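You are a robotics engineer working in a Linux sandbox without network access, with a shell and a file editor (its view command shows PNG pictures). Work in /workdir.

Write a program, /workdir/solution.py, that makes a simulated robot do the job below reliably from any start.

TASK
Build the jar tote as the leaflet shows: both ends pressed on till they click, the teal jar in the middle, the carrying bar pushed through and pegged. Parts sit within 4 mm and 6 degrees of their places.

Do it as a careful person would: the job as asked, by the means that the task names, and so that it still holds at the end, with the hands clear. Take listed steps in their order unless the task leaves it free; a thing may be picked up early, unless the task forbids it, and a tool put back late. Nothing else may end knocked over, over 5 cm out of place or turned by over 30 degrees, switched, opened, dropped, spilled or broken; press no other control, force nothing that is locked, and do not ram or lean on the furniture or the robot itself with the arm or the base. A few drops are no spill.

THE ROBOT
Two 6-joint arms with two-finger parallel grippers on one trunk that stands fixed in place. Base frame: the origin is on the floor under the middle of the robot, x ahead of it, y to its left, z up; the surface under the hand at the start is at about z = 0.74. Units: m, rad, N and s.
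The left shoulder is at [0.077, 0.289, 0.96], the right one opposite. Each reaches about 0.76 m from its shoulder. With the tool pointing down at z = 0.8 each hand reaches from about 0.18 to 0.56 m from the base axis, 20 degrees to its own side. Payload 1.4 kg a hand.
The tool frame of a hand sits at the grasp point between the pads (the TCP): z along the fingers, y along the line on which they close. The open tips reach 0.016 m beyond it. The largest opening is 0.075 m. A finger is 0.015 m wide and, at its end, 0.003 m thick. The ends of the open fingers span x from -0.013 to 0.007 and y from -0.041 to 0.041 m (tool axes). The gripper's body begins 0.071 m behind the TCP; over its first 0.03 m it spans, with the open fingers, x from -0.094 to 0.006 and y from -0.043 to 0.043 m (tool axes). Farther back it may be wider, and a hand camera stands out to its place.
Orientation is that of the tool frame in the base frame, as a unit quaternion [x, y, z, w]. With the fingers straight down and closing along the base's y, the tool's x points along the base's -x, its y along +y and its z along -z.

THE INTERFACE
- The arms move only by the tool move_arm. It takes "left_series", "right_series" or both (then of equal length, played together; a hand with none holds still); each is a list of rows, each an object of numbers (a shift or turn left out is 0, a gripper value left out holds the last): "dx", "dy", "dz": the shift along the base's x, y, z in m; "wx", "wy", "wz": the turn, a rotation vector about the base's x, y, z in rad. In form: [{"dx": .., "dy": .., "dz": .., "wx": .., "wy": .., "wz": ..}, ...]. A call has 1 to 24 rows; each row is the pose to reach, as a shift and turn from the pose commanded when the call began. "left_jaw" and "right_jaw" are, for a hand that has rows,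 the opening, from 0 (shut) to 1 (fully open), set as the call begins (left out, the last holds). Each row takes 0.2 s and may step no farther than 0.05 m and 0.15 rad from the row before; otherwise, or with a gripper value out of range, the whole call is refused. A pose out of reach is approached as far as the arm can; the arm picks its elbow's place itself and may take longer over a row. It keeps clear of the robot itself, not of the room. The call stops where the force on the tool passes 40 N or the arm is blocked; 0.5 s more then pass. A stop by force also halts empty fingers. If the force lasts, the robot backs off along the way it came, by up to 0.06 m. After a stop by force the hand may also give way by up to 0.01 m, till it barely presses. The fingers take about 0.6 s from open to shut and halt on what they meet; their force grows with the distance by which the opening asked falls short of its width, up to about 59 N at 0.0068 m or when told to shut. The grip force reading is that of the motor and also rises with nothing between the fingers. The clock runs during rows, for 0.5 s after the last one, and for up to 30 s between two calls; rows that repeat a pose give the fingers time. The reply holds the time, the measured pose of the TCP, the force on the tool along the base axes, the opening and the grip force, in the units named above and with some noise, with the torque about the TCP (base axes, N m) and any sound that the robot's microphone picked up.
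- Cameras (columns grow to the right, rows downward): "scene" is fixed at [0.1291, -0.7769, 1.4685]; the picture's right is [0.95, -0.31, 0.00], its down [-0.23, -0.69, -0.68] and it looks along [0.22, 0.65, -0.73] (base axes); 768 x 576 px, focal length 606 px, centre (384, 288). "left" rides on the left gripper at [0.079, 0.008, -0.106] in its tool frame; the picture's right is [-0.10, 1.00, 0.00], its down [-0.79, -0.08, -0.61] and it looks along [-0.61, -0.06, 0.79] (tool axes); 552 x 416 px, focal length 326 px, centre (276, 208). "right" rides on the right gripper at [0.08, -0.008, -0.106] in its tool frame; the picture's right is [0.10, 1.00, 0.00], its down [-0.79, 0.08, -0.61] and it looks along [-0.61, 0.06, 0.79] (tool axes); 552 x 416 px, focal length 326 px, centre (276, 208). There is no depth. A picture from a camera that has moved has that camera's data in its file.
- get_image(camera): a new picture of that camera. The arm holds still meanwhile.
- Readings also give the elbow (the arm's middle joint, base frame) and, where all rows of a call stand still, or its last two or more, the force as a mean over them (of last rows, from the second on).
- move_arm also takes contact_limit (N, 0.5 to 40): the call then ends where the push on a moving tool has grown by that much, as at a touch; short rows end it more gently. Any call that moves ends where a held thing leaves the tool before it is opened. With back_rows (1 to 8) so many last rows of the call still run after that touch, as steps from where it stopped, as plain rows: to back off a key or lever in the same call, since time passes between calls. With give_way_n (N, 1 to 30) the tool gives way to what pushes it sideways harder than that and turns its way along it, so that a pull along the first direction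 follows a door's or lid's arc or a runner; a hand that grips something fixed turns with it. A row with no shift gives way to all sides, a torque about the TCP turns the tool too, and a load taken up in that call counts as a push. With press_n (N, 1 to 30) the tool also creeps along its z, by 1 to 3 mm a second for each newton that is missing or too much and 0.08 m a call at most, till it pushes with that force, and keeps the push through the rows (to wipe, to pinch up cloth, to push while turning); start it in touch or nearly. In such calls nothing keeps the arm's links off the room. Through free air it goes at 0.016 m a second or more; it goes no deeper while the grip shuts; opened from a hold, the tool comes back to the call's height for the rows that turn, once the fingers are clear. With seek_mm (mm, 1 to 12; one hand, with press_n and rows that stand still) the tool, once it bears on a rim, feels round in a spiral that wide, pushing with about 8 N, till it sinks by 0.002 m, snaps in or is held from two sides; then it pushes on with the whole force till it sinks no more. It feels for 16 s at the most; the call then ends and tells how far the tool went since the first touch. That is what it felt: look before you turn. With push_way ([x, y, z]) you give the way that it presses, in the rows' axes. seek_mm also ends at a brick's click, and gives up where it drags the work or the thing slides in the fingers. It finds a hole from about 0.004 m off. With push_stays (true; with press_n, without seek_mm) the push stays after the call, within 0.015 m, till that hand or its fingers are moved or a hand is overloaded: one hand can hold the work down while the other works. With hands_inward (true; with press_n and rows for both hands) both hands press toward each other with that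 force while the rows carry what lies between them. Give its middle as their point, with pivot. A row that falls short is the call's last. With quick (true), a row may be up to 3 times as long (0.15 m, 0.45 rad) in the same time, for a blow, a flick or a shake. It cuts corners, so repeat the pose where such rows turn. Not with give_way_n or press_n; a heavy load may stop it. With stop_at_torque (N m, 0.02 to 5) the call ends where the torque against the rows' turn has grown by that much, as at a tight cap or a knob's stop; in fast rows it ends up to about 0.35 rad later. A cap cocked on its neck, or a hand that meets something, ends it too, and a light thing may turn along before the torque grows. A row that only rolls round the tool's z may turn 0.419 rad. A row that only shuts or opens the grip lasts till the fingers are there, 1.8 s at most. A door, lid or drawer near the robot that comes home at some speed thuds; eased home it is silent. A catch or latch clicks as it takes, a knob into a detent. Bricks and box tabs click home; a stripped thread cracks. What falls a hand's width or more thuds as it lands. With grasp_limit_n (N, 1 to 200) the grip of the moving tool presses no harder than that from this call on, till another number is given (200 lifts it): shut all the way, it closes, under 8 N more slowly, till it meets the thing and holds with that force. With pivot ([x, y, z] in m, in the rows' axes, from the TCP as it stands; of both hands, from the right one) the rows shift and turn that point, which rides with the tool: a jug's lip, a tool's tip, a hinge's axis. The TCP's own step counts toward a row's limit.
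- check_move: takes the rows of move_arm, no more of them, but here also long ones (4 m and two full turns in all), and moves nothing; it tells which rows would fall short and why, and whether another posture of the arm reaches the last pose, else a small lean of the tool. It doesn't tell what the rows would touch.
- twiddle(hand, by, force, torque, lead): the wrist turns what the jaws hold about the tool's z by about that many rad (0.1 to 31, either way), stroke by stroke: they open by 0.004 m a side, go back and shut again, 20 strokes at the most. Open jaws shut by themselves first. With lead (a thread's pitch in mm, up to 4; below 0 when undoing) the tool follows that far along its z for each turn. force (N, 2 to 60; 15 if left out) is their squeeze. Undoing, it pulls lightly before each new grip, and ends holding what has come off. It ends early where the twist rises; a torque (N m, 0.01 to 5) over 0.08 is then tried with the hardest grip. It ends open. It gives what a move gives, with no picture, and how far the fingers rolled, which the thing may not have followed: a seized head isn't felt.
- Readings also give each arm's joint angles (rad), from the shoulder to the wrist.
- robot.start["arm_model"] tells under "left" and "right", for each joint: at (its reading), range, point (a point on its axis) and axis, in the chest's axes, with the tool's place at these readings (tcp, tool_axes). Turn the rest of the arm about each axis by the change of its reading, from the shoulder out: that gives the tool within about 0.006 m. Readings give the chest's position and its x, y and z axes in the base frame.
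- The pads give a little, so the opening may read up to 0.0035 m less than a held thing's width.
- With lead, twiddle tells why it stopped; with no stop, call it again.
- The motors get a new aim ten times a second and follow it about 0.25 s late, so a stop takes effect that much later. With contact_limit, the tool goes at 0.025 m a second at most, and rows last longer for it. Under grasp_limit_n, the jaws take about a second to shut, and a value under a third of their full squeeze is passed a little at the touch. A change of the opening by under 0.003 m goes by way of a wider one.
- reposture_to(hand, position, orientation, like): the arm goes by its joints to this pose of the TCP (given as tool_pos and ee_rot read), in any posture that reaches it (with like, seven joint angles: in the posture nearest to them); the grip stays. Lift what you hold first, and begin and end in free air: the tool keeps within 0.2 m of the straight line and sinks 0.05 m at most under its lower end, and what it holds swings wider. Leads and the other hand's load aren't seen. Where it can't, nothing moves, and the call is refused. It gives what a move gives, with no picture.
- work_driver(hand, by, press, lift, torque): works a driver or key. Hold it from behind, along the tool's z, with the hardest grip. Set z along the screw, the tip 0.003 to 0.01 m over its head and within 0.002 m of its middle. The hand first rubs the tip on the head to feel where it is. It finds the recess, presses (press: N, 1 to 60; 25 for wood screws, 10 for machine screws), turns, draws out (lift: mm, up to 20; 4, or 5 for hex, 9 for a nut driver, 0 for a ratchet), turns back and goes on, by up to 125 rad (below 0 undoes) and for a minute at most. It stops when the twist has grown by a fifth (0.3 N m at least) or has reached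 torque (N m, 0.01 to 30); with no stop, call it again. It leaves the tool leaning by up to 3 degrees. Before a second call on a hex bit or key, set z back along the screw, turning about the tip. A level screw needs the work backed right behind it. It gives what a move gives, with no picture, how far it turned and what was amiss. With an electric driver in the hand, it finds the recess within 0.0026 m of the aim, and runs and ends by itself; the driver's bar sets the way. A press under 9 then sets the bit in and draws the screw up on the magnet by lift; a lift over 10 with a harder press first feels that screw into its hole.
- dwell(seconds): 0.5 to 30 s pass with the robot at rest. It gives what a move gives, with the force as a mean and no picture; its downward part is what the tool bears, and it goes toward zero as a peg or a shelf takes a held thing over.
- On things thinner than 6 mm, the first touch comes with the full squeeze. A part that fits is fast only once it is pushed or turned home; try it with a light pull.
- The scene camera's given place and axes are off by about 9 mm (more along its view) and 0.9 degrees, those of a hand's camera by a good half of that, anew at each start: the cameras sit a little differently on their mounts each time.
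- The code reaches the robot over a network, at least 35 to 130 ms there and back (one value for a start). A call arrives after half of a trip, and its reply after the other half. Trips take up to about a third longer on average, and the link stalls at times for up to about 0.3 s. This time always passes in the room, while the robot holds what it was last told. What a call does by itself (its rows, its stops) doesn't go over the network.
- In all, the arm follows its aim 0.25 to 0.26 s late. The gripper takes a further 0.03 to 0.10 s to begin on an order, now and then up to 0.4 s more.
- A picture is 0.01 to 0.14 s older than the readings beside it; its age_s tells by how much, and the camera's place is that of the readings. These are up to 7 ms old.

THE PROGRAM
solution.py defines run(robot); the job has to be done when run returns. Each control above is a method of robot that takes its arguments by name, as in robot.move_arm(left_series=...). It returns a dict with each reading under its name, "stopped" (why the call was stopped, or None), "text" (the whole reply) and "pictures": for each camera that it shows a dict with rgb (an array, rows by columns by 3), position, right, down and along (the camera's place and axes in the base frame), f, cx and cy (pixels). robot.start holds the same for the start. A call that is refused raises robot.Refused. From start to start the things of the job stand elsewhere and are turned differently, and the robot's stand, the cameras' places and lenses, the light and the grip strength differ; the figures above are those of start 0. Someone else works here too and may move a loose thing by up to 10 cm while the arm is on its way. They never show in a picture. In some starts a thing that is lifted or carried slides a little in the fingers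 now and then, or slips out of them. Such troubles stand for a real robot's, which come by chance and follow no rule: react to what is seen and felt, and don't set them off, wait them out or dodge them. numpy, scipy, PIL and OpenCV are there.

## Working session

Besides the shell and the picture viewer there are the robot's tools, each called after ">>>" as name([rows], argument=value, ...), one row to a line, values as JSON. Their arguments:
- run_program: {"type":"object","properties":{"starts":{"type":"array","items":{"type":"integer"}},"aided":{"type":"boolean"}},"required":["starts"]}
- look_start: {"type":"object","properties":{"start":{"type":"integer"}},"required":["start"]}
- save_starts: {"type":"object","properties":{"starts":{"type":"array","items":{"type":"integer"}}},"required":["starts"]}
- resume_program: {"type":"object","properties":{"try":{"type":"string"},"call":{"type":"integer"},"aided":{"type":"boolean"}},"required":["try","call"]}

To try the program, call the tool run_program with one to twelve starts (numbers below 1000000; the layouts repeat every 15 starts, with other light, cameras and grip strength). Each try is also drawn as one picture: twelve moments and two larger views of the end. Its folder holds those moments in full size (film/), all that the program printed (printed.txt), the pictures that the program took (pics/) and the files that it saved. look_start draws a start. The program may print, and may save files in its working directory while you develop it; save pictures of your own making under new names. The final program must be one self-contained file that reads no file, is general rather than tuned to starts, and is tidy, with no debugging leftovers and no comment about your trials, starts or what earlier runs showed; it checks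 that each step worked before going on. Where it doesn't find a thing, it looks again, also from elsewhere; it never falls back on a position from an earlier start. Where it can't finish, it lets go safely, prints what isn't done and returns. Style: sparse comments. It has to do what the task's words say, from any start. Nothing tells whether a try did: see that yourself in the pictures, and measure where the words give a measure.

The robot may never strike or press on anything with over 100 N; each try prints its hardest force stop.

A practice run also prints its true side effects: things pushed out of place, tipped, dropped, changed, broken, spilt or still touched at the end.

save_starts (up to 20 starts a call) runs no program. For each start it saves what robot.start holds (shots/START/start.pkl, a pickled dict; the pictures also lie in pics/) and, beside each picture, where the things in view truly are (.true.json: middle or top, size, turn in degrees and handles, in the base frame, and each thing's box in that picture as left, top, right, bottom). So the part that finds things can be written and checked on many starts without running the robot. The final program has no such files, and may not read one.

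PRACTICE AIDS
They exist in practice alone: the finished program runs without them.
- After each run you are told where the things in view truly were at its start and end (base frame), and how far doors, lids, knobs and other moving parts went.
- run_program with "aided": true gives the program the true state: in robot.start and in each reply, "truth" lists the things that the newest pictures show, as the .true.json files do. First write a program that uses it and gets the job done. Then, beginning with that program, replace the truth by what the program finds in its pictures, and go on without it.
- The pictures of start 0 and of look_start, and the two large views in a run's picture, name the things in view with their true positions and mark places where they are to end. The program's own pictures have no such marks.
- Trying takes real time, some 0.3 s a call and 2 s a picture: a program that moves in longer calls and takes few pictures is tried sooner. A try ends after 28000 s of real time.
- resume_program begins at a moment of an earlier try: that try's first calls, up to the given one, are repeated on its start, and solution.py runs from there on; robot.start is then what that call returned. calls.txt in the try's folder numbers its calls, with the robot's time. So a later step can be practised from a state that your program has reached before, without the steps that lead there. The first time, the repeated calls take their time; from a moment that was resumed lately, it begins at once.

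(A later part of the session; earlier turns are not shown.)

```bash
cd /workdir; cat src/i_skill.py
```

```text
# ---------------------------------------------------------------- taking and fitting

class Fitter:
    def __init__(self, world):
        self.world = world

    def glide(self, arm, goal, pace=0.012, **options):
        arm.drive(arm.straight(arm.pose(), goal, pace), **options)

    def settle(self, arm, goal, within=0.001):
        for _ in range(3):
            if norm(gap(arm.pose(), goal)[:3]) > within:
                self.glide(arm, goal)

    def rise(self, arm):
        """Takes a hand straight up as far as there is room, since what it has lost may stand right under it."""
        q = arm.solve(np.array([shifted(arm.pose(), up * EZ) for up in np.linspace(0, 0.08, 9)]))
        spare = self.world.clearance(arm, np.nan_to_num(q), arm.opening)
        free = np.logical_and.accumulate((arm.room(q) > 0.03) & (spare > min(spare[0], 0.01) - MM))
        if free[1]:
            self.glide(arm, arm.tool(q[free][-1]))

    def confirm(self, arm, thing):
        """Whether a hand's camera shows a thing where it is believed to be; None if it is hidden."""
        before, misses = carry(inv(arm.pose()), thing.middle()), thing.misses
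        seen = self.world.look(arm.camera, thing)
        trace('confirm', (carry(inv(arm.pose()), thing.middle()) - before) / MM)
        if thing.misses > misses:
            thing.misses += 2
            return False
        # The tote stands in for a part that lies hidden in it.
        marks = {thing, *self.world.all("floor")} if thing.parent is None and self.world.in_tote(thing) else {thing}
        return None if marks.isdisjoint(seen) else norm(carry(inv(arm.pose()), thing.middle()) - before) < 0.01

    def clasp(self, arm, thing, grasp):
        world = self.world

        def tool(back=0.0, above=0.0):
            return shifted(thing.pose() @ grasp.take @ pose(-back * EZ), above * EZ)

        if world.other(arm).held is not thing:
            world.park(world.other(arm))
        world.go(arm, arm.solve(tool(BACK, ABOVE)), jaw=grasp.opening)
        hover, looks = arm.pose(), [self.confirm(arm, thing)]
        if False not in looks:
            self.glide(arm, tool(BACK))
            looks.append(self.confirm(arm, thing))
        if False in looks or not any(looks):
            self.glide(arm, hover)
            thing.misses += 2 * (looks == [None, None])
            raise Trouble(f"the {thing.kind} is not where it was")
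        self.glide(arm, tool(), 0.006)
        self.settle(arm, tool(), 0.0015)
        trace('at grasp', gap(tool(), arm.pose()))
        arm.grip(0)
        trace('width', arm.opening)
        if abs(arm.opening + 0.001 - grasp.width) > 0.004:
            arm.grip(grasp.opening)
            self.glide(arm, tool(BACK))
            self.glide(arm, hover)
            raise Trouble(f"the fingers missed the {thing.kind}")

    def lift(self, arm, least):
        """Takes a thing straight up, and on till it is clear of its neighbours if the arm reaches so far."""
        goals = np.array([shifted(arm.pose(), up * EZ) for up in least + np.linspace(0, 0.04, 5)])
        q = arm.solve(goals)
        spare = np.minimum(self.world.clearance(arm, np.nan_to_num(q), arm.opening, load=arm.held), 0.016)
        reached = np.logical_and.accumulate(arm.room(q) > 0.03)
        self.glide(arm, goals[np.where(reached, spare - 0.5 * MM * np.arange(len(q)), -1).argmax()], 0.008, free=False)

    def pick(self, arm, thing, grasp):
        least = 0.045 if thing.parent is None else 0.07
        self.clasp(arm, thing, grasp)
        self.seize(arm, thing, grasp)
        if thing.site is None:
            self.lift(arm, least)
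        self.world.look(arm.camera, thing)

    def seize(self, arm, thing, grasp):
        """The fingers have shut on a thing, which centres and squares it between them."""
        belief = self.world.belief
        belief.attach(thing, arm)
        arm.held = thing
        expected = inv(grasp.hold)
        if grasp.tip:
            thing.place = expected
        frame = np.linalg.solve(thing.sway(), adjoint(arm.pose() @ pose(PAD)))
        belief.loosen(thing.slot, frame * doubt((0.5, 3, 4 if grasp.tip else 0.5), (4, 0.7, 4)))
        there = adjoint(pose(-PAD))
        information = there.T @ np.diag(np.array([0, 1, 0, 1, 0, 1]) / doubt(0.25, 0.5) ** 2) @ there
        belief.learn(thing, arm, expected, information)

    def way_off(self, arm):
        """The shift by which open fingers leave a thing; a stretched arm also draws them in."""
        T = arm.pose()
        inward = unit((arm.chain.points[0] - T[:3, 3]) * (1, 1, 0))
        inward -= T[:3, 1] * (T[:3, 1] @ inward)
        shifts = [share * (ABOVE * way_out(T) + back * inward) for share in (1, 0.5, 0) for back in (0, 0.015, 0.03)]
        return shifts[np.minimum(arm.room(arm.solve(np.array([shifted(T, shift) for shift in shifts]))), 0).argmax()]

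    def release(self, arm, base):
        """Lets go, opening as wide as there is room for on the way off."""
        world, thing = self.world, arm.held
        path = arm.solve(np.array([shifted(arm.pose(), shift) for shift in np.linspace(0, self.way_off(arm), 8)]))
        room = world.clearance(arm, np.nan_to_num(path), arm.opening + 0.016, [thing]).min()
        arm.grip(arm.opening + np.clip(2 * room + 0.012, 0.007, 0.016))
        arm.held = None
        world.belief.attach(thing, base)
        world.belief.loosen(thing.slot, doubt(1, 1))

    def leave(self, arm):
        self.glide(arm, shifted(arm.pose(), self.way_off(arm)), 0.006)

    def regrasp(self, arm, sites):
        """Lays the thing in a hand down, or passes it to the other, so that it can then go to one of the sites."""
        world, thing, hold = self.world, arm.held, inv(arm.held.place)
        cost, *meeting = passing(world, arm, thing, hold, arm.opening, *onward(world, world.other(arm), thing, sites))
        for tilt in (0, 0.2, 0.4, 0.8):
            places, costs = stopovers(world, thing, sites, tilt)
            costs = costs[:, None] + laying(world, arm, thing, hold, arm.opening, places)
            trace('regrasp', tilt, cost, costs.min(initial=np.inf), len(places))
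            if sites and cost < costs.min(initial=np.inf):
                return self.hand_over(arm, *meeting)
            if np.isfinite(costs).any():
                best, turn = np.unravel_index(costs.argmin(), costs.shape)
                return self.set_down(arm, places[best] @ ALIKE[thing.kind][turn])
        raise Trouble(f"no free spot for the {thing.kind}")

    def hand_over(self, giver, q, grasp, turn):
        world, thing, taker = self.world, giver.held, self.world.other(giver)
        world.park(taker)
        world.go(giver, q)
        world.look(giver.camera, thing)
        thing.place = thing.place @ turn
        self.clasp(taker, thing, grasp)
        giver.grip(giver.opening + 0.016)
        giver.held = None
        self.seize(taker, thing, grasp)
        self.glide(giver, giver.pose() @ pose(-(BACK + ABOVE) * EZ), 0.008)
        world.park(giver)
        world.look(taker.camera, thing)

    def set_down(self, arm, place):
        world, thing = self.world, arm.held
        world.park(world.other(arm))
        world.go(arm, arm.solve(shifted(place, ABOVE * EZ) @ inv(thing.place)))
        world.look(arm.camera, thing)
        self.glide(arm, place @ inv(thing.place), 0.006, free=False)
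        self.release(arm, None)
        world.belief.loosen(thing.slot, world.slack(thing) / 3)
        self.leave(arm)
        world.look(arm.camera, thing)


class Insertion:
    """Takes the thing in a hand to its site and into it."""

    def __init__(self, fitter, arm, site, arrived=False):
        self.fitter, self.world, self.arm, self.site, self.thing = fitter, fitter.world, arm, site, arm.held
        if self.thing.site is None and not arrived:
            turn = inv(ALIKE[site.kind][placing(self.world, arm, site).argmin()])
        else:
            turn = straightening(site.kind, inv(site.pose()) @ self.thing.pose())
        self.thing.place = self.thing.place @ turn
        self.planned, self.watcher, self.spoilt = inv(self.thing.place), None, []
        self.seen, self.blind, self.floor = set(), True, site.floor
        self.gates = self.world.all("end") if site.kind == "bar" else []

    def tool(self, step):
        """Where the tool must be for the thing to be at a step of its way in."""
        spin = yaw_of((self.planned @ self.thing.place)[:3, 0]) if self.thing.kind in ROUND else 0
        return self.site.pose() @ step @ flat(0, 0, 0, spin) @ inv(self.thing.place)

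    def aside(self):
        return norm(np.cross(self.site.miss(self.thing, self.site.ready), self.site.way)).max()

    def lag(self, step):
        return (self.site.miss(self.thing, step) @ self.site.way).max()

    def doubt(self):
        base = self.site.base
        keys = carry(inv(base.pose()) @ self.thing.pose(), self.site.keys)
        return unsure(self.world.belief.spread(self.thing, base), keys, self.site.place[:3, :3] @ self.site.way)

    def rocked(self):
        """How far, at its hole, an end leans at the most."""
        return max((0.146 * abs(end.place[0, 2]) for end in self.gates), default=0)

    def tell(self, word, step):
        trace('  ', word, (self.site.miss(self.thing, step) / MM).round(1).tolist(), 'tilt', (rotvec((inv(self.site.pose() @ step) @ self.thing.pose())[:3, :3]) / DEG).round(1),
              'sd %.2f' % (self.doubt() / MM), [round(e.place[0, 2] * 146, 1) for e in self.gates] or '', 'F', np.round(self.arm.reply[self.arm.hand + '_force'], 1))

    def look(self, camera=None):
        """Where the watching hand misses the thing, the holding one looks too, and takes over if it sees the site."""
        camera, marks = camera or self.watcher or self.arm.camera, {self.site.base, *self.gates}
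        seen = self.world.look(camera, self.thing, *marks)
        if camera is self.watcher and self.thing not in seen:
            self.spoilt = self.spoilt[-2:] + [camera.pose()[:3, 3]]
        if self.thing.misses and self.arm.held and camera is self.watcher:
            own = self.world.look(self.arm.camera, self.thing, *marks)
            self.watcher = camera if marks.isdisjoint(own) else None
            seen += own
        self.seen.update(seen)
        self.blind = marks.isdisjoint(seen)

    def run(self):
        arm, site = self.arm, self.site
        self.world.park(self.world.other(arm))
        if self.thing.site is None:
            self.world.go(arm, arm.solve(self.tool(site.hover)))
        self.look(arm.camera)
        self.tell('hover', site.hover)
        if self.thing.misses or site.base.misses:
            self.post_watcher(0)
        self.check()
        trail = arm.trail.copy()
        try:
            self.fit()
        except Trouble:
            # What the arm has learnt while it touched something does not hold in free air.
            arm.trail = trail
            self.back_off()
            raise
        self.let_go()

    def fit(self):
        arm, site, glide = self.arm, self.site, self.fitter.glide
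        glide(arm, self.tool(site.backed(0.009)))
        for attempt in range(6):
            self.look()
            self.post_watcher(attempt)
            self.tell('high', site.backed(0.009))
            self.line_up()
            if self.goes_in():
                return
            glide(arm, self.tool(site.backed(0.009)), 0.004, free=False)
            self.unsettle()
            self.look(arm.camera)
        raise Trouble(f"the {site.name} does not go in")

    def back_off(self):
        """Draws a loose part straight back till it is clear of the tote."""
        arm, site = self.arm, self.site
        self.unsettle()
        back = np.clip(-self.lag(site.hover), 0.012, norm(gap(site.hover, site.stages[-1][-1])[:3]))
        goal = shifted(arm.pose(), site.pose()[:3, :3] @ site.way * back)
        for _ in range(3):
            if self.thing.site is None and arm.opening > 0.004:
                with suppress(Trouble):
                    return self.fitter.glide(arm, goal, 0.004, free=False)

    def check(self):
        for thing in (self.thing, self.site.base, self.floor):
            if thing.misses > 1:
                raise Trouble(f"the {thing.kind} is not where it was")
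        if self.site.kind == "peg" and abs((inv(self.floor.pose()) @ self.site.pose())[0, 3]) < 0.1275:
            raise Trouble("the bar's hole lies under the end")

    def sighted(self):
        return self.thing in self.seen and not self.blind

    def post_watcher(self, failures):
        """While it is unsure how the thing lies to its site, the other hand looks from new sides."""
        world, site = self.world, self.site
        afresh = failures % 2 or (site.kind == "peg" and not self.watcher)
        for views in range(3):
            unseen = self.thing.misses or site.base.misses or not self.sighted()
            if unseen or self.doubt() > 0.85 * site.play * (1 + views / 5) or (afresh and not views):
                home = self.tool(site.stages[-1][-1])
                sweep = self.arm.solve(np.array([self.tool(site.hover), home, shifted(home, ABOVE * way_out(home))]))
                keys, way = carry(site.pose() @ site.ready, site.keys), site.pose()[:3, :3] @ site.way
                camera = world.watch(world.other(self.arm), self.thing, site.base, keys, way, sweep, spoilt=self.spoilt)
                self.watcher = camera or self.watcher
                self.look()
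                self.tell('view', site.backed(0.009))
        self.check()
        if not self.sighted():
            raise Trouble(f"the {site.name} cannot be seen going in")

    def line_up(self):
        arm, site = self.arm, self.site
        for stroke in range(6):
            if stroke:
                self.fitter.glide(arm, self.tool(site.backed(0.005)), 0.004)
            self.fitter.glide(arm, self.tool(site.ready), 0.003)
            self.tell('near', site.ready)
            if self.lag(site.ready) > 0.007:
                raise Trouble(f"something is in the {site.name}'s way")
            if self.aside() < site.play * (1 + stroke / 4):
                self.look()
                self.tell('seen', site.ready)
                if self.aside() < site.play * (1 + stroke / 4):
                    return

    def enter(self):
        """Feeds the thing in, stage by stage; False if it is held up on the way."""
        arm, site, last = self.arm, self.site, self.site.ready
        arm.heard = ""
        for number, stage in enumerate(site.stages):
            steps = [last] + [shifted(step, site.draw() * (number > 0)) for step in stage]
            path = [arm.straight(self.tool(a), self.tool(b), max(0.002, norm(gap(a, b)[:3]) / 10))
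                    for a, b in zip(steps, steps[1:])]
            arm.drive(np.concatenate(path), free=False)
            last = steps[-1]
            self.tell('in', last)
            if site.kind == "end":
                return self.press()
            self.unsettle(gap(steps[0], last)[:3])
            if site.kind == "peg":
                site.base.place, last = site.base.place @ pose(last[0, 3] * EX), shifted(last, -last[0, 3] * EX)
            self.look()
            self.tell('seen', last)
            lost = site.base.misses or self.thing.misses or (self.gates and self.blind)
            if (np.inf if lost else self.lag(last)) > site.lags[number] or self.rocked() > 0.0045:
                return False
        return True

    def goes_in(self):
        try:
            return self.enter()
        except Trouble:
            if self.arm.opening < 0.004:
                raise
            return self.site.kind == "end" and "snap" in self.arm.heard

    def press(self):
        goal = self.tool(np.eye(4))
        point, last = carry(goal, PAD), 0
        for force in (4, 8, 12, 16):
            pushes = np.outer(np.linspace(last, force, 4)[1:], np.r_[-EZ, np.cross(point, -EZ)])
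            self.arm.drive(np.repeat(self.arm.solve(goal)[None], 3, 0), pushes, free=False)
            self.tell('press %d' % force, np.eye(4))
            last = force
            if "snap" in self.arm.heard:
                return True
        return False

    def unsettle(self, stroke=np.zeros(3)):
        """A touch may have shifted the floor, mostly along the stroke, and the bar that lies loose in it."""
        along = self.site.pose()[:3, :3] @ stroke * (1, 1, 0)
        along = np.r_[unit(along) * min(0.4 * norm(along), 0.004), 0, 0, 0]
        self.world.belief.loosen(self.floor.slot, np.c_[np.diag(doubt((1, 1, 0), (0, 0, 0.4))), along])
        for end in self.gates:
            self.world.belief.loosen(end.slot, self.world.slack(end) / 4)
        if self.site.base is not self.floor:
            self.world.belief.loosen(self.site.base.slot, doubt((1.5, 0.4, 0.2), (0.5, 0.05, 0.1)))

    def let_go(self):
        """Leaves the part in its seat, and sees that it stays there."""
        world, arm, thing = self.world, self.arm, self.thing
        with suppress(Trouble):
            self.fitter.glide(arm, arm.pose(), free=False)
        self.fitter.release(arm, self.floor)
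        with suppress(Trouble):
            self.fitter.leave(arm)
        world.seat(thing, self.site)
        self.unsettle()
        self.seen.clear()
        for camera in filter(None, (arm.camera, self.watcher)):
            self.look(camera)
        for watcher in (arm, world.other(arm)):
            if thing.misses:
                world.seat(thing, self.site)
            if thing.misses or thing not in self.seen or not (thing.kind == "bar" or self.site.holds(thing, 2.5 * MM)):
                self.seen.add(world.examine(watcher, thing, *self.gates) and thing)
        for bar in world.all("bar") if self.site.name in ("bar", "peg") else ():
            world.belief.loosen(bar.slot, world.slack(bar) / 2)
            world.examine(arm, bar, thing, *world.all("end"))
            trace('bar at', bar.place[:3, 3] / MM, bar.misses)
        trace('left', self.site.offset(thing), thing.misses, thing in self.seen)
        if thing.misses > 1:
            world.forget(thing)
            raise Trouble(f"the {thing.kind} did not stay in its place")
        if thing.kind != "bar" and not self.site.holds(thing):
            thing.site = None
            raise Trouble(f"the {thing.kind} does not sit well")
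```

```bash
cd /workdir; sed -n 117,146p runs/057_start407/calls.txt | cut -c1-260; tail -40 runs/057_start407/printed.txt | cut -c1-200; grep -c snap runs/0[2-5]*/live.txt | awk -F: '{s+=$2} END {print s}'
```

```text
117 272.5 s get_image
118 277.6 s move_arm
119 282.2 s move_arm
120 285.6 s move_arm
121 285.7 s get_image
122 287.8 s move_arm
123 287.9 s get_image
124 289.9 s move_arm
125 291.6 s move_arm
126 293.3 s move_arm
127 294.9 s move_arm
128 296.5 s move_arm
129 298.1 s move_arm
130 300.0 s move_arm
131 301.2 s move_arm
132 302.9 s move_arm
133 304.4 s move_arm
134 306.2 s move_arm
135 308.1 s move_arm
136 309.5 s move_arm
137 310.7 s move_arm
138 311.9 s move_arm
139 313.2 s move_arm
140 316.4 s move_arm
141 316.5 s get_image
142 317.0 s get_image
143 322.4 s move_arm
144 324.8 s move_arm
145 324.9 s get_image
146 327.3 s move_arm
67 TROUBLE the right arm was stopped: stopped in row 1 (left hand): the held thing left the tool; the
244 TROUBLE the end does not go in
270 TROUBLE the right arm was stopped: stopped in row 2 (left hand): the held thing left the tool; the
316 TROUBLE the left arm was stopped: out of reach
317 TROUBLE the left arm was stopped: out of reach
318 TROUBLE the left arm was stopped: out of reach
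319 TROUBLE the left arm was stopped: out of reach
320 TROUBLE the left arm was stopped: out of reach
325 TROUBLE the left arm was stopped: out of reach
326 UNDONE ['end', 'lower slat', 'lower slat', 'upper slat', 'upper slat', 'jar', 'teal jar', 'jar',  troubles 9 MB 165
309
```

View /workdir/runs/057_start407/film.png

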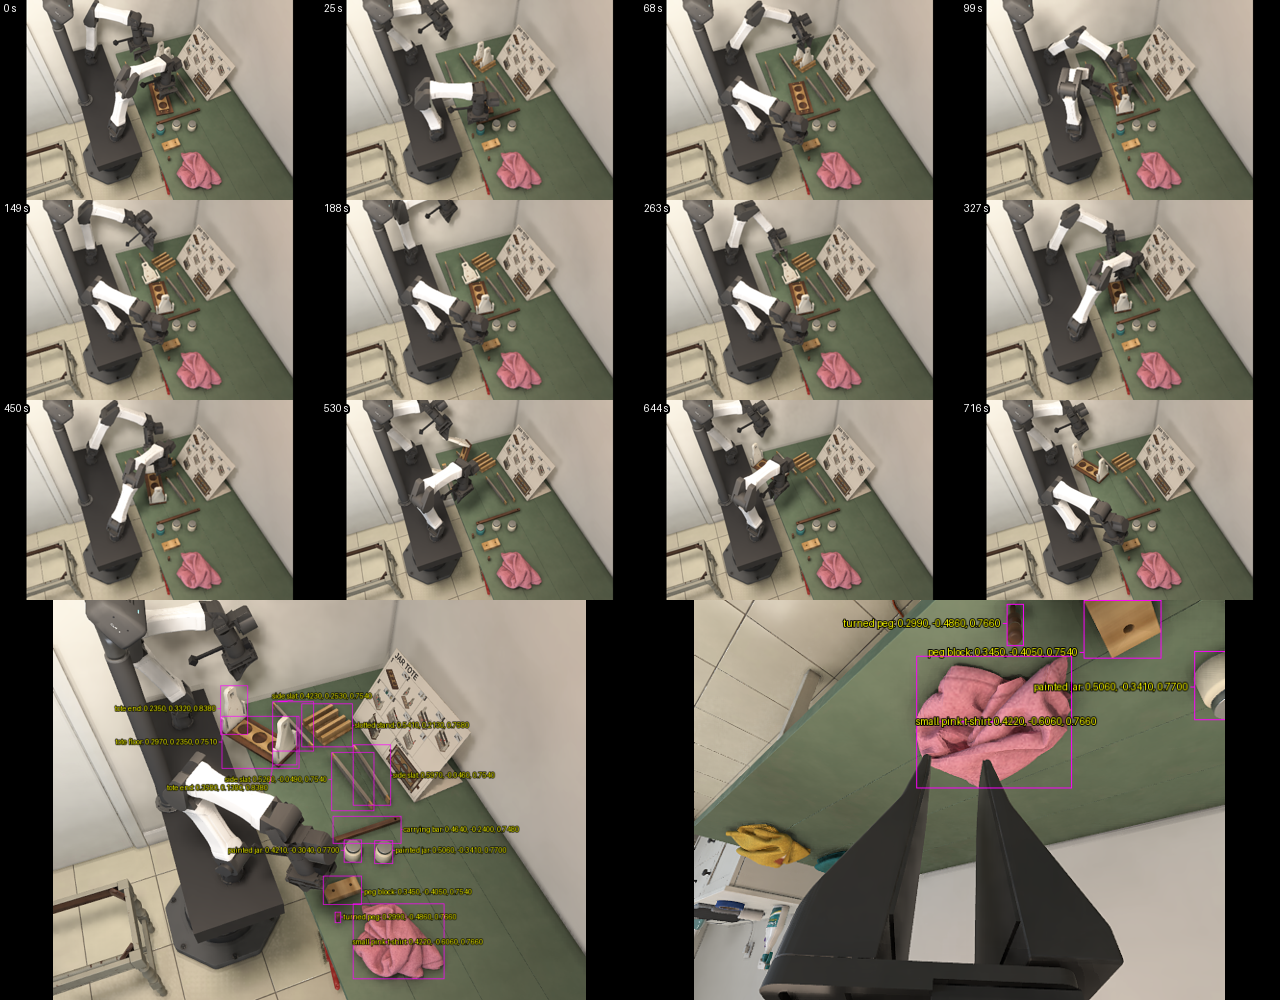

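```bash
cd /workdir; cat src/f_world.py; grep -h -o ">> .*snap.*" runs/0[2-5]*/live.txt | cut -c1-40 | sort | uniq -c
```

```text
# ---------------------------------------------------------------- the room: looking and moving in it

STOCK = {"floor": 1, "stand": 1, "end": 2, "slat": 4, "bar": 1, "block": 1, "teal jar": 1, "jar": 2, "peg": 2}
FAR = 0.04
PLATFORM = Shape().box(-200, 169, -460, 460, 0, 132, BLACK).done(0.1)
POLE = Shape().lathe([(42, 0), (42, 900)], BLACK, -40, 0, 12).done(0.3)
LEAFLET = Shape().loft([[(0, y, 0), (200, y, 275), (300, y, 0)] for y in (-330, 330)], WHITE).done(0.1)
WALL = Shape().box(-500, 1000, 0, 300, 0, 900, WHITE).done(0.3)
# A loose peg tips or rolls at the lightest touch, so it counts as larger than it is.
PEG_BERTH = Shape().lathe([(8, 0), (11, 20), (11, 57)], DARK, sides=12).done()
CLEAR_SIGHT = unit((-0.32, 0, 1))


def trace(*a):
    pass


def sound(found):
    return found.count >= 10 and found.support > 0.5 and found.support + found.colour > 1.0


def backing(found):
    return (found.support - 0.6) * found.count


def unsure(spread, points, way):
    """The largest standard deviation that a spread of twists gives any of the points; along the way it counts less."""
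    levers = (np.eye(3) - 0.7 * np.outer(way, way)) @ np.array([np.c_[np.eye(3), -skew(point)] for point in points])
    return np.sqrt(np.linalg.eigvalsh(levers @ spread @ levers.transpose(0, 2, 1)).max())


def holes_agree(view, T, blockers):
    """Votes on whether a bar's holes run as the pose T has them; its outline is the same a quarter turn on."""
    votes = 0
    for face, tip in itertools.product((EZ, -EZ, EY, -EY), (-EX, EX)):
        X = carry(T, np.outer(np.r_[108:124:4, 128:137] * MM, tip) + 0.0079 * face)
        pixels = -unit(X[-5]) @ T[:3, :3] @ face * 0.007 * view.f / X[-5, 2]
        if pixels > 3 and view.sees(X, blockers).all():
            shades = view.sample(view.tones, view.project(X))[:, 2]
            holed = abs(shades[4:] - np.median(shades[:4])).max() > 0.6
            votes += 1 if holed == bool(face[2]) else -1
    return votes


class World:
    def __init__(self, robot):
        self.robot, self.belief, self.rng = robot, Belief(), np.random.default_rng(1)
        self.arms = [Arm(robot, hand, self.belief) for hand in HANDS]
        self.scene = Camera("scene", robot.start["pictures"]["scene"])
        self.belief.join(self.scene, doubt((7, 7, 12), 0.8))
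        self.things = []
        # Until the table's edges have been seen, the wall and the leaflet count as close by.
        self.wall, self.leaflet = 0.44, (0.6, -0.07)
        self.green = np.zeros(GRID.shape[:2], bool)

    def other(self, arm):
        return self.arms[arm is self.arms[0]]

    def add(self, kind, place, sigma):
        thing = Thing(kind, SHAPES[kind], place)
        self.belief.join(thing, sigma)
        self.things.append(thing)
        return thing

    def forget(self, thing):
        self.things.remove(thing)
        self.belief.leave(thing)

    def lose(self, thing):
        """A thing is not where it was. One that carries others is kept, but may be anywhere near."""
        if self.riders(thing):
            self.belief.loosen(thing.slot, doubt((40, 40, 0.15), (0.05, 0.05, 12)), keep=0)
            thing.hits = 0
            for each in [thing] + self.riders(thing):
                each.misses = 0
        else:
            self.forget(thing)

    def seat(self, thing, site):
        """A seat holds a part more exactly than pictures show it, except in the ways that it leaves free."""
        usual = doubt(1.5, 1.5)
        share = site.snug ** 2 / (site.snug ** 2 + usual ** 2)
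        middle = pose(thing.shape.middle)
        thing.site, thing.place = site, stepped(site.goal @ middle, share * site.offset(thing)) @ inv(middle)
        self.belief.loosen(thing.slot, usual * np.sqrt(share), keep=0)

    def tow_pegs(self):
        """Pegs go along with the bar that they stand in."""
        for bar, peg in itertools.product(self.all("bar"), self.all("peg")):
            if bar.site and peg.site:
                peg.place[0, 3] = carry(inv(peg.parent.pose()), bar.middle())[0] + peg.site.goal[0, 3]

    def all(self, kind):
        return [thing for thing in self.things if thing.kind == kind]

    def in_tote(self, thing):
        floor, = self.all("floor")
        return (abs(carry(inv(floor.pose()) @ thing.pose(), thing.shape.probes)[:, :2]) < (0.13, 0.055)).all(1).any()

    def riders(self, thing, apart=()):
        """The parts that sit in a thing, and those that sit in them."""
        direct = [part for part in self.things if part.parent is thing and part not in apart]
        return direct + [rider for part in direct for rider in self.riders(part, apart)]

    def robot_parts(self, camera, eye):
        """The solids and balls of the robot as a camera at the pose eye has them."""
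        solids, balls, back = [], [], inv(eye)
        for arm in self.arms:
            own = arm is camera.parent
            tool = inv(camera.place) if own else back @ arm.pose()
            solids += [(fingers(round(arm.opening / MM)), tool, MM), (PALM, tool, 2 * MM)]
            if not own:
                balls.append(arm.balls(arm.joints()[None], arm.opening)[0, :ARM_BALLS + 9])
        balls = np.concatenate(balls)
        return solids, np.c_[carry(back, balls[:, :3]), balls[:, 3]]

    def stage(self, thing, eye, parts, apart=()):
        """A thing with its riders as a camera at the pose eye has it: its shape, its pose and what may hide it."""
        back, members = inv(eye), [thing] + self.riders(thing, apart)
        whole = Cluster([(each.shape, inv(thing.pose()) @ each.pose()) for each in members]) if members[1:] else thing.shape
        solids = parts[0] + [(other.shape, back @ other.pose(), 0.7 * MM) for other in self.things if other not in members]
        centres = np.array([carry(T, shape.middle) for shape, T, _ in solids + [(whole, back @ thing.pose(), 0)]])
        radii = np.array([shape.radius for shape, _, _ in solids] + [whole.radius + 0.02])
        cones = np.arcsin(np.minimum(radii / norm(centres), 1)) + np.pi * (radii > norm(centres))
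        angles = np.arccos(np.clip(unit(centres) @ unit(centres[-1]), -1, 1))
        near = (angles < cones + cones[-1]) & (norm(centres) - radii < norm(centres[-1]) + radii[-1])
        return whole, back @ thing.pose(), ([solid for solid, keep in zip(solids, near) if keep], parts[1])

    def picture(self, camera):
        picture = self.robot.get_image(camera=camera.name)["pictures"][camera.name]
        if camera.parent is not None:
            camera.parent.note(camera_pose(picture) @ inv(camera.given))
        view, eye = View(picture, camera.table), camera.pose()
        loads = [(arm.held.shape, inv(eye) @ arm.held.pose(), 0) for arm in self.arms if arm.held and arm is not camera.parent]
        view.covered = view.silhouette(*self.robot_parts(camera, eye)) * (1 - view.silhouette(loads, margin=14))
        return view

    def slack(self, thing):
        """How far a thing may have gone unnoticed, along its parent's axes; one column a way."""
        if thing.parent is None:
            ways = doubt((8, 8, 5 * thing.askew), (5 * thing.askew, 5 * thing.askew, 6))
        elif thing.parent in self.arms:
            ways = doubt((5, 0.3, 5), (0.5, 6, 0.5))
        elif thing.kind == "end":
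            return np.array([[0.0855, 0, 0, 0, 1, 0]]).T * 3 * DEG
        elif thing.site is not None and thing.site.name == "bar":
            ways = doubt(0.5, 0.2)
        else:
            ways = doubt(3, 3)
        lengthwise = {"slat": 0.015, "bar": 0.025}.get(thing.kind, 0) * (1 if thing.site is None else 0.25)
        return np.c_[np.diag(ways), np.r_[lengthwise * thing.place[:3, 0], 0, 0, 0]]

    def slips(self, thing):
        """Moves in the fingers, in a thing's own frame: swings about the pads, and slides under its weight."""
        down = unit(thing.parent.pose()[2, :3] * (-1, 0, -1))
        swings = [turned(thing.place, angle * DEG * EY, PAD) for angle in sorted(range(-30, 31, 2), key=abs)]
        return inv(thing.place) @ (swings + [shifted(thing.place, far * MM * down) for far in range(2, 25, 2)])

    def vagueness(self, thing, camera, point=None):
        """How unsure it is, across the line of sight, where a camera has a point that goes with a thing."""
        X = carry(inv(camera.pose()), thing.middle() if point is None else point)
        across = skew(unit(X)) @ np.c_[np.eye(3), -skew(X)]
        return np.sqrt(np.trace(across @ self.belief.spread(thing, camera) @ across.T))

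    def sight(self, view, camera, thing, focus):
        """Looks for one thing where it is expected. None if it is out of sight, else whether it is there."""
        eye = camera.pose()
        shape, expected, blockers = self.stage(thing, eye, self.robot_parts(camera, eye), focus)
        spread = self.belief.spread(thing, camera)
        if self.vagueness(thing, camera) > 0.008:
            if STOCK[thing.kind] > 1 and self.vagueness(self.all("floor")[0], camera, thing.middle()) > 0.008:
                return None
            found = max((view.find(shape, expected, spread, blockers, self.rng) for _ in range(3)),
                        key=lambda found: found.support * (found.count > 20))
            share = found.count / view.whole(shape, found.pose)
            if found.support < 0.7 or (share < 0.4 and not (thing in focus and found.support > 0.85 and found.count > 50)):
                return None if share < 0.6 else False
        else:
            found = view.find(shape, expected, spread, blockers, self.rng)
        if found.count < 14:
            return None
        plain = found.count > min(100, 0.3 * view.whole(shape, found.pose))
        slipped = thing.parent in self.arms and not sound(found)
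        if plain and (thing in focus or found.support < 0.7):
            own = thing.parent is not None and thing.parent is camera.parent
            least = 0.8 if thing.parent in self.arms and not own else 0.68
            for scale in (1,) if sound(found) else (1, 1, 2, 3) if own else (1, 1, 1):
                slack = scale * adjoint(inv(eye)) @ thing.sway() @ self.slack(thing)
                wide = view.find(shape, expected, spread + slack @ slack.T, blockers, self.rng)
                gain = backing(wide._replace(count=min(wide.count, found.count))) - backing(found)
                if sound(wide) and wide.support > least and gain > max(7, 0.06 * found.count) and wide.count > 0.6 * found.count:
                    trace('   wide', thing.kind, '%.2f %d -> %.2f %d' % (found.support, found.count, wide.support, wide.count), gap(found.pose, wide.pose))
                    self.belief.loosen(thing.slot, scale * self.slack(thing))
                    found = wide
                    break
        if plain and sound(found) and thing.kind == "bar" and (thing.site or (thing.parent is None and thing in focus)):
            found = self.sweep(view, camera, thing, found, spread, blockers, False) or found
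        elif plain and slipped and not (sound(found) and found.support > 0.85):
            found = self.sweep(view, camera, thing, found._replace(pose=expected), spread, blockers, True) or found
        thing.score = found[3:]
        if not sound(found):
            return False if plain else None
        self.belief.loosen(thing.slot, self.slack(thing)[:, :6] / 120)
        self.accept(thing, camera, found)
        thing.clearest = max(thing.clearest, found.support)
        if thing.kind == "bar" and thing.site is None:
            thing.holes = np.clip(thing.holes + holes_agree(view, found.pose, blockers), -4, 4)
        return True

    def sweep(self, view, camera, thing, found, spread, blockers, lost):
        """Tries moves that a search may overlook, a lost thing's slips or else shifts along its edges, for a better fit."""
        if lost:
            moves, gain = self.slips(thing), 5 if thing.parent is camera.parent else 15
        else:
            reach, gain = (20, 5) if thing.site else (48, 7)
            moves = [pose(x * MM * EX) for x in sorted(range(-reach, reach + 1, 4), key=abs)]
        slack = adjoint(inv(camera.pose())) @ thing.sway() @ self.slack(thing) * (1 if lost else 0.5)
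        fits = [view.align(thing.shape, start, start, spread + slack @ slack.T, blockers, lost) for start in found.pose @ moves]
        best, move = max(zip(fits, moves), key=lambda pair: backing(pair[0]))
        if sound(best) and best.support > 0.75 and backing(best) > gain + max(backing(found), 0 if lost else backing(fits[0])):
            trace('   swept', thing.kind, '%.2f %d -> %.2f %d' % (found.support, found.count, best.support, best.count), unscrew(move))
            thing.place = thing.place @ move
            self.belief.loosen(thing.slot, self.slack(thing))
            return best
        return None

    def accept(self, thing, camera, found):
        """Learns from a sighting, allowing for the shape itself being a little unsure."""
        frame = adjoint(found.pose @ pose(thing.shape.middle))
        sigma = 0.12 * MM * np.r_[np.ones(3), np.ones(3) / thing.shape.radius]
        share = np.linalg.inv(np.eye(6) + found.information @ (frame * sigma ** 2) @ frame.T)
        self.belief.learn(thing, camera, found.pose, share @ found.information, share @ found.pull)

    def check(self, view, camera, things, focus=()):
        """Corrects the belief by a picture, the things that show most first; returns those that it confirms."""
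        eye, seen, sizes = camera.pose(), [], {}
        parts = self.robot_parts(camera, eye)
        for thing in things:
            riding = thing.parent in self.things and thing not in focus
            if not riding and view.frames(carry(inv(eye) @ thing.pose(), thing.shape.probes)).sum() + len(self.riders(thing)) > 0:
                sizes[thing] = len(view.outline(*self.stage(thing, eye, parts, focus), 8).points)
        queue = sorted(filter(sizes.get, sizes), key=sizes.get, reverse=True)
        vague = {thing for thing in queue if self.vagueness(thing, camera) > 0.008}
        while queue:
            self.tow_pegs()
            thing = queue.pop(0)
            there = self.sight(view, camera, thing, focus)
            if there:
                thing.hits, thing.misses = thing.hits + 1, 0
                seen.append(thing)
            elif thing in vague and queue:
                # It gets a second turn once the others have told how the camera stands.
                vague.remove(thing)
                queue.append(thing)
            elif there is not None:
                thing.misses += 1
        return seen

    def look(self, camera, *focus):
        near = [thing for thing in self.things if any(
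            norm(thing.middle() - other.middle()) < 0.1 + thing.shape.radius for other in focus)]
        return self.check(self.picture(camera), camera, near, focus)

    def see_fingers(self, arm, view):
        """The fingers in their own camera's picture tell how it sits on the hand."""
        shape = fingers(round(arm.opening / MM))
        spread = self.belief.spread(arm, arm.camera)
        found = view.find(shape, inv(arm.camera.place), spread, ([], np.zeros((0, 4))), self.rng)
        if found.support > 0.6:
            self.belief.learn(arm, arm.camera, found.pose, found.information / 2, found.pull / 2)

    def aimed(self, arm, eyes, targets, rolls):
        """Tool poses that put a hand's camera at the eyes, with the targets clear of the fingers."""
        sight = unit(targets - eyes)
        side = unit(np.cross(EZ, sight))
        side = side * np.cos(rolls)[:, None] + np.cross(sight, side) * np.sin(rolls)[:, None]
        T = np.tile(np.eye(4), (len(eyes), 1, 1))
        T[:, :3, :3] = np.dstack([np.cross(side, sight), side, sight]) @ np.array([np.cross(EY, CLEAR_SIGHT), EY, CLEAR_SIGHT])
        T[:, :3, 3] = eyes - T[:, :3, :3] @ arm.camera.place[:3, 3]
        return T

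    def bare(self, points):
        """Whether points lie over the part of the table that has been seen to be free of strange things."""
        columns, rows = np.moveaxis(np.round((points - GRID[0, 0]) / 0.01).astype(int)[..., :2], -1, 0)
        inner = cv2.erode(cv2.dilate(self.green.astype(np.uint8), np.ones((3, 3))), np.ones((7, 7)), borderValue=0)
        return inner[np.clip(rows, 0, len(inner) - 1), np.clip(columns, 0, inner.shape[1] - 1)] > 0

    def intruding(self, balls):
        """How far balls dip toward the rest of the table, where anything may lie."""
        strange = ~self.bare(balls[..., :3]) & (balls[..., 0] > 0.27)
        return (np.maximum(TABLE + 0.07 - balls[..., 2] + balls[..., 3], 0) * strange).max(-1)

    def spare(self, points, radius, skip, moved=None):
        """The distance from each ball to the things and the furniture."""
        solids = [(PEG_BERTH if thing.kind == "peg" and thing.parent is None else thing.shape,
                   (moved or {}).get(thing, thing.pose())) for thing in self.things if thing not in skip]
        solids += [(PLATFORM, pose(TABLE * EZ)), (POLE, pose(TABLE * EZ)), (WALL, pose((0, self.wall, TABLE))),
                   (LEAFLET, pose((*self.leaflet, TABLE)))]
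        room = np.full(len(points), FAR)
        for shape, T in solids:
            near = np.nonzero(points[:, 2] - radius < carry(T, shape.corners)[:, 2].max() + FAR)[0]
            local = carry(inv(T), points[near])
            box = norm(np.maximum(np.maximum(shape.low - local, local - shape.high), 0))
            close = box - radius[near] < room[near]
            if close.any():
                near, box = near[close], box[close]
                apart = shape.apart(local[close])
                room[near] = np.minimum(room[near], np.where(box > 0, np.maximum(apart, box), apart) - radius[near])
        return room

    def clearance(self, arm, q, opening, skip=(), load=None, lofty=False, moved=None):
        """The least distance from an arm and its load to all else, for each row of joint angles."""
        balls = arm.balls(q, opening)
        balls[:, :ARM_BALLS, 3] += 0.008
        hand, upper = balls[:, ARM_BALLS:ARM_BALLS + 28, None], balls[:, None, :4]
        limits = [2 * (norm(hand[..., :3] - upper[..., :3]) - hand[..., 3] - upper[..., 3] - 0.004).min((1, 2))]
        limits += [norm((q - posture) * LEVERS) - 0.02 for posture in arm.shunned]
        if load is not None:
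            tools = arm.tool(q) @ load.place
            probes = load.shape.probes @ tools[:, :3, :3].transpose(0, 2, 1) + tools[:, None, :3, 3]
            limits.append((norm(probes[:, :, None] - balls[:, None, :12, :3]) - balls[:, None, :12, 3]).min((1, 2)) + 0.01)
            balls = np.concatenate([balls, np.dstack([probes, np.zeros(probes.shape[:2])])], 1)
        points, radius = balls[..., :3].reshape(-1, 3), balls[..., 3].ravel()
        height = points[:, 2] - radius - TABLE
        room = np.minimum(0.28 * height if lofty else height + 0.003, self.spare(points, radius, [arm.held, *skip], moved))
        other = self.other(arm)
        theirs = other.balls((moved or {}).get(other, other.joints())[None], other.opening)[0]
        for group in np.split(theirs, [6, 12, ARM_BALLS + 5]):
            centre = group[:, :3].mean(0)
            near = np.nonzero(norm(points - centre) - radius < (norm(group[:, :3] - centre) + group[:, 3]).max() + FAR)[0]
            apart = (cdist(points[near], group[:, :3]) - group[:, 3]).min(1)
            room[near] = np.minimum(room[near], apart - radius[near] - 0.012)
        return np.min([room.reshape(len(q), -1).min(1)] + limits, 0)

    def stations(self, arm, ends):
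        """Joint angles to travel by: raised and drawn-back copies of the ends, and poses all over the table."""
        base, poses = arm.chain.points[0], []
        for T in arm.tool(ends):
            inward = unit((base - T[:3, 3]) * (1, 1, 0))
            poses += [shifted(T, up * EZ + back * inward) for up in (0.03, 0.055, 0.08, 0.13, 0.2) for back in (0, 0.04, 0.1)]
            poses += [shifted(T, -back * T[:3, 2]) for back in (0.04, 0.1)]
            poses += [stepped(T, self.rng.normal(size=6) * doubt(40, 12) + np.r_[0.07 * EZ, 0, 0, 0]) for _ in range(12)]
        for _ in range(90):
            turn, out, high, lean, spin = self.rng.uniform((-1.3, 0.2, 0.93, 0, -2), (1.3, 0.45, 1.15, 1.1, 2))
            R = rot(EZ * turn) @ rot(-EY * lean) @ rot(EZ * spin) @ arm.chain.home[:3, :3]
            poses.append(pose((base[0] + out * np.cos(turn), base[1] + out * np.sin(turn), high), R))
        for T in arm.tool(np.linspace(*ends, 42)[1:-1]):
            poses.append(shifted(T, self.rng.uniform((-0.1, -0.1, 0), (0.06, 0.1, 0.12))))
        q = arm.solve(np.array(poses))
        q = np.r_[q, ends[0] + np.array([[1, 0, 0, 0, 0, 0], [0, 0, 0, 0, 0, 1], [1, 0, 0, 0, 0, 1]]) * (ends[1] - ends[0])]
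        return q[arm.room(q) > 0.04]

    def exposure(self, arm, q):
        """The cost of holding a load high up, or near the table's edge, at each row of joint angles."""
        if arm.held is None:
            return np.zeros(len(q))
        places = arm.tool(q) @ arm.held.place
        points = arm.held.shape.probes @ places[:, :3, :3].transpose(0, 2, 1) + places[:, None, :3, 3]
        return 3 * np.maximum(points[..., 2].min(1) - TABLE - 0.1, 0) + 2 * np.maximum(0.33 - points[..., 0].mean(1), 0)

    def route(self, arm, goal, opening):
        """Joint angles to pass on the way to the goal; the margin asked for grows away from both ends."""
        ends = np.array([arm.joints(), goal])

        def spare(q):
            return self.clearance(arm, q, opening, load=arm.held, lofty=True)

        def clear(q, margin):
            allowed = (least + 5 * margin * cdist(q * LEVERS, ends * LEVERS)).min(1)
            return spare(q) >= np.minimum(margin, allowed)

        def snag(a, b, margin):
            q = np.linspace(a, b, int(norm((b - a) * LEVERS) / 0.012) + 3)[1:-1]
            for some in np.split(q[np.argsort(np.arange(len(q)) % 4, kind="stable")], [(len(q) + 3) // 4]):
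                tight = some[~clear(some, margin)] if len(some) else some
                if len(tight):
                    return tight[len(tight) // 2]
            return None

        least = np.minimum(spare(ends), 0.02) - 0.0025
        if snag(*ends, 0.025) is None:
            return ends
        for margin, care in ((0.025, 1), (0.025, 0.3), (0.016, 0.3), (0.016, 0), (0.009, 0), (0.009, 0)):
            nodes = self.stations(arm, ends)
            nodes = np.r_[ends, nodes[clear(nodes, margin)]]
            lengths, known = cdist(nodes * LEVERS, nodes * LEVERS), set()
            cost = lengths + 0.06 + care * np.maximum.outer(*2 * [self.exposure(arm, nodes)]) * (0.5 + 3 * lengths)
            for _ in range(150):
                before = dijkstra(cost, indices=1, return_predecessors=True)[1]
                if before[0] < 0:
                    break
                way = [0]
                while way[-1] != 1:
                    way.append(before[way[-1]])
                for a, b in zip(way, way[1:]):
                    tight = None if (a, b) in known else snag(nodes[a], nodes[b], margin)
                    if tight is not None:
                        # Other legs that pass close by are likely to be blocked as well.
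                        far = norm((nodes - tight) * LEVERS)
                        foot = (far[:, None] ** 2 - far ** 2 + lengths ** 2) / (2 * lengths + 1e-9)
                        past = far[:, None] ** 2 - foot ** 2 + (foot - np.clip(foot, 0, lengths)) ** 2
                        cost += 0.15 * np.exp(-past / 0.035 ** 2) * (cost > 0)
                        cost[a, b] = cost[b, a] = 0
                        break
                    known.add((a, b))
                else:
                    return nodes[way]
        return None

    def go(self, arm, goal, jaw=None, ask=True):
        """Takes an arm through free air to the joint angles; the other one is asked to make way if it must."""
        if arm.room(goal) < 0:
            raise Trouble(f"out of the {arm.hand} arm's reach")
        opening = arm.opening if jaw is None else jaw
        way = self.route(arm, goal, opening)
        if way is None and ask:
            self.park(self.other(arm), ask=False)
            way = self.route(arm, goal, opening)
        if way is None:
            raise Trouble(f"no way for the {arm.hand} arm")
        arm.follow(way, jaw)

    def park(self, arm, ask=True):
        if abs(arm.joints() - arm.rest).max() > 0.1 and not (arm.held and arm.held.site):
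            self.go(arm, arm.rest, ask=ask)

    def telling(self, camera, eye, thing, apart):
        """The information on a thing's twist about the base origin that a picture from eye would give."""
        parts, lens = self.robot_parts(camera, eye), camera.lens
        shape, T, blockers = self.stage(thing, eye, parts, apart)
        outline = lens.outline(shape, T, blockers)
        if outline.rim.sum() < 20:
            return np.zeros((6, 6))
        # A dark rim does not show against dark things behind it.
        dark = [(other.shape, inv(eye) @ other.pose(), 0) for other in self.all("floor") + self.all("bar") if other is not thing]
        shows = (outline.paint != DARK) | ~outline.rim
        beyond = 3 * (carry(T, outline.points) + np.pad(outline.normal, ((0, 0), (0, 1))) * MM)
        shows[~shows] = lens.sees(beyond[~shows], (parts[0] + dark, parts[1]))
        back = adjoint(inv(eye))
        return back.T @ lens.evidence(outline, T, shows)[0] @ back * shows.mean()

    def watch(self, watcher, thing, base, points, way, sweep, nearest=0.1, spoilt=()):
        """Takes a free hand's camera to where it best tells how a thing lies to a base.

        It stays clear of the sweep of the other arm and its load, and of the sides where views were spoilt, as by glare.
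        """
        arm, rng, count = self.other(watcher), self.rng, 3000
        turn, rise, far, roll = rng.uniform((-np.pi, 0.1, 0.11, -2.5), (np.pi, 1.2, 0.33, 2.5), (count, 4)).T
        targets = rng.dirichlet(np.ones(len(points)), count) @ points
        eyes = targets + far[:, None] * np.c_[np.cos(turn) * np.cos(rise), np.sin(turn) * np.cos(rise), np.sin(rise)]
        q = watcher.solve(self.aimed(watcher, eyes, targets + rng.normal(size=(count, 3)) * 0.12 * far[:, None], roll))
        alike = unit(eyes - targets) @ unit(np.reshape(spoilt, (-1, 3)) - points.mean(0)).T > np.cos(25 * DEG)
        q = q[(watcher.room(q) > 0.08) & (cdist(eyes, points).min(1) > nearest) & ~alike.any(1)][:400]
        for joints in sweep:
            moved = {arm: joints, arm.held: arm.held and arm.tool(joints) @ arm.held.place}
            if len(q):
                q = q[self.clearance(watcher, q, watcher.opening, lofty=True, moved=moved) > 0.018]
        H = self.belief.sway(thing) - self.belief.sway(base)
        around = adjoint(pose(points.mean(0)))
        spread = H @ self.belief.P @ H.T + (around * doubt(0.6, 0.2) ** 2) @ around.T
        loose = np.linalg.inv((around * doubt(3, 0.5) ** 2) @ around.T)
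        scores = []
        for T in watcher.tool(q[:50]):
            held, fixed = (self.telling(watcher.camera, T @ watcher.camera.place, each, [thing]) for each in (thing, base))
            between = held @ np.linalg.solve(held + fixed + loose, fixed + loose)
            scores.append(unsure(np.linalg.solve(np.eye(6) + spread @ between, spread), points, way))
        trace('watch', len(q), np.sort(scores)[:4] / MM)
        for best in np.argsort(scores)[:3]:
            route = self.route(watcher, q[best], watcher.opening)
            if route is not None:
                watcher.follow(route)
                return watcher.camera
        return None

    def examine(self, watcher, thing, *others):
        """Looks at a thing, and at others that show, from where it is best seen."""
        floor, = self.all("floor")
        points = carry(thing.pose(), thing.shape.probes[:2])
        self.watch(watcher, thing, floor, points, 0 * EZ, [self.other(watcher).joints()], 0.17)
        return thing in self.look(watcher.camera, thing, floor, *others)
    295 >>  snap 
     14 >> move_arm None {'heard': 'snap'} []
```

```bash
cd /workdir; for f in runs/0[2-5]*/live.txt; do awk -v f=$f '/>> .*snap/ {s=1; next} s {split($0,a,"] "); print substr(a[2],1,12); s=0}' $f; done | sort | uniq -c | sort -rn; grep -n "heard" src/*.py; cat dev/harness.py | head -80
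```

```text
    261    press 4 [
     39    press 8 [
      5    press 12 
      3    after [0.
      1    wide floo
src/e_arm.py:143:        self.reply, self.heard = robot.start, ""
src/e_arm.py:248:        self.heard += str(self.reply.get("heard") or "")
src/i_skill.py:298:        arm.heard = ""
src/i_skill.py:324:            return self.site.kind == "end" and "snap" in self.arm.heard
src/i_skill.py:334:            if "snap" in self.arm.heard:
"development wrapper: counts calls, logs looks, writes checkpoints"
import core,pickle,time,os,numpy as np
from core import *
np.set_printoptions(precision=2,suppress=True,linewidth=200)
U6=np.repeat([MM,DEG],3)
class Bot:
    def __init__(s,r): s.r=r; s.start=r.start; s.Refused=r.Refused; s.n=0; s.last=r.start; s.t=r.start.get('time',0)
    def __getstate__(s): return dict(n=s.n)
    def __setstate__(s,d): s.__dict__.update(d)
    def __getattr__(s,name):
        if name.startswith('_'): raise AttributeError(name)
        def call(**a):
            r=getattr(s.r,name)(**a); s.n+=1; s.last=r; s.t=r.get('time',s.t)
            if name!='get_image':
                extra=[l for l in r.get('text','').split('\n') if l.split(':')[0] not in r and l.strip() and 'joints allow' not in l]
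                new={k:r[k] for k in r if not k.startswith(('left','right','chest')) and k not in ('time','stopped','text','truth','pictures')}
                if r.get('stopped') or extra or new: say('   >>',r.get('stopped') or '',r.get('heard') or new,extra or '')
            tail=s.__dict__.get('tail')
            if tail and s.n<=tail[0] and name!='get_image':
                s.r.dwell(seconds=0.5); g=s.r.get_image(camera='scene'); B.last=g; tr=truth_of(tail[1]); B.last=r
                say('   after',np.array(r[tail[2]+'_tool_pos']),[(t['centre'],t['tilt']) for t in tr])
            return r
        return call
B=None; LOG=None
def say(*a):
    out=[]
    for x in a:
        if isinstance(x,np.ndarray) and x.shape==(6,): x=np.round(x/U6,1)
        if isinstance(x,float): x='%.4g'%x
        out.append(str(x))
    if out[0] in ('TROUBLE','UNDONE','CRASH'): print(B.n,*[o[:90] if out[0]!='CRASH' else o for o in out],flush=True)
    with open('live.txt','a') as f: print('[%d t%.0f c%.0f]'%(B.n,B.t,time.process_time()),*out,file=f)
core.trace=say
_check=World.check
def check(w,view,camera,things,focus=()):
    e0=inv(camera.pose()); before={t:e0@t.pose() for t in w.things}; m={t:t.misses for t in w.things}
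    seen=_check(w,view,camera,things,focus); e=camera.pose()
    p=B.last['pictures'][camera.name]
    pickle.dump(dict(n=B.n,cam=camera.name,jpg=cv2.imencode('.png',p['rgb'],[cv2.IMWRITE_PNG_COMPRESSION,1])[1],f=p['f'],cx=p['cx'],cy=p['cy'],eye=e,truth=B.last.get('truth'),
        things=[(t.kind,before.get(t),inv(e)@t.pose(),'+' if t in seen else '-' if t.misses>m[t] else '?' if t in things else ' ',t in focus) for t in w.things],
        arms=[(a.opening,inv(e)@a.pose()) for a in w.arms],balls=w.robot_parts(camera,e)[1]),LOG); LOG.flush()
    if focus and len(focus)<5: say('look',camera.name,' '.join(t.kind[:3]+('+' if t in seen else '-' if t.misses>m[t] else '?')+'*'*(t in focus)+('%.2f/%.1f/%d'%t.score if getattr(t,'score',None) else '') for t in things if t in focus or getattr(t,'score',None)))
    for t in things: t.score=None
    return seen
World.check=check
_drive=Arm.drive
def drive(a,path,push=None,free=True,jaw=None):
    r0=a.read.copy(); aim0=a.aim.copy(); q0=a.joints().copy(); tr=a.trail.copy(); ok=_drive(a,path,push,free,jaw)
    with open('drives.pkl','ab') as f: pickle.dump(dict(n=B.n,h=a.hand,q0=q0,r0=r0,aim0=aim0,path=path,push=push,free=free,ok=ok,aim=a.aim,read=a.read,q=a.joints(),held=a.held and a.held.kind,trail=tr,F=a.reply[a.hand+'_force']),f)
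    return ok
Arm.drive=drive
DROP=None; HOVER=False
_go=World.go
def go(w,arm,goal,jaw=None,**k):
    if arm.held and DROP and DROP(arm.held):
        way=w.route(arm,goal,arm.opening)
        if way is not None:
            path=np.concatenate([arm.line(a,b,last=0.008) for a,b in zip(way[:-1],way[1:])]); k=len(path) if HOVER else int(np.random.default_rng(B.n).integers(3,min(len(path),26)))
            arm.drive(path[:k]); say('DROP',arm.held.kind,k,len(path),arm.held.middle()); B.tail=(B.n+4,arm.held.kind,arm.hand); arm.grip(arm.opening+.012); arm.grip(0); raise Trouble('dev drop')
    return _go(w,arm,goal,jaw,**k)
World.go=go
def truth_of(kind):
    key={'slat':'slat','end':'tote end','bar':'bar','jar':'jar','teal jar':'jar','peg':'turned'}.get(kind,kind)
    return [t for t in B.last.get('truth') or [] if key in t['name']]
def begin(robot):
    "returns the saved state when resumed"
    global B,LOG
    LOG=open('looks.pkl','wb')
    if robot.start.get('time',1)>0:
        bot,state=pickle.load(open(open('/workdir/dev/resume.txt').read().strip(),'rb')); n=bot.n; bot.__init__(robot); bot.n=n; B=bot; mend(state)
        return B,state
    B=Bot(robot); return B,None
class P(pickle.Pickler):
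    def reducer_override(s,o):
        if isinstance(o,Shape):
            for k,v in SHAPES.items():
                if v is o: return shape_of,(k,)
        return NotImplemented
def shape_of(k): return SHAPES[k]
def checkpoint(state,w,label=''):
```

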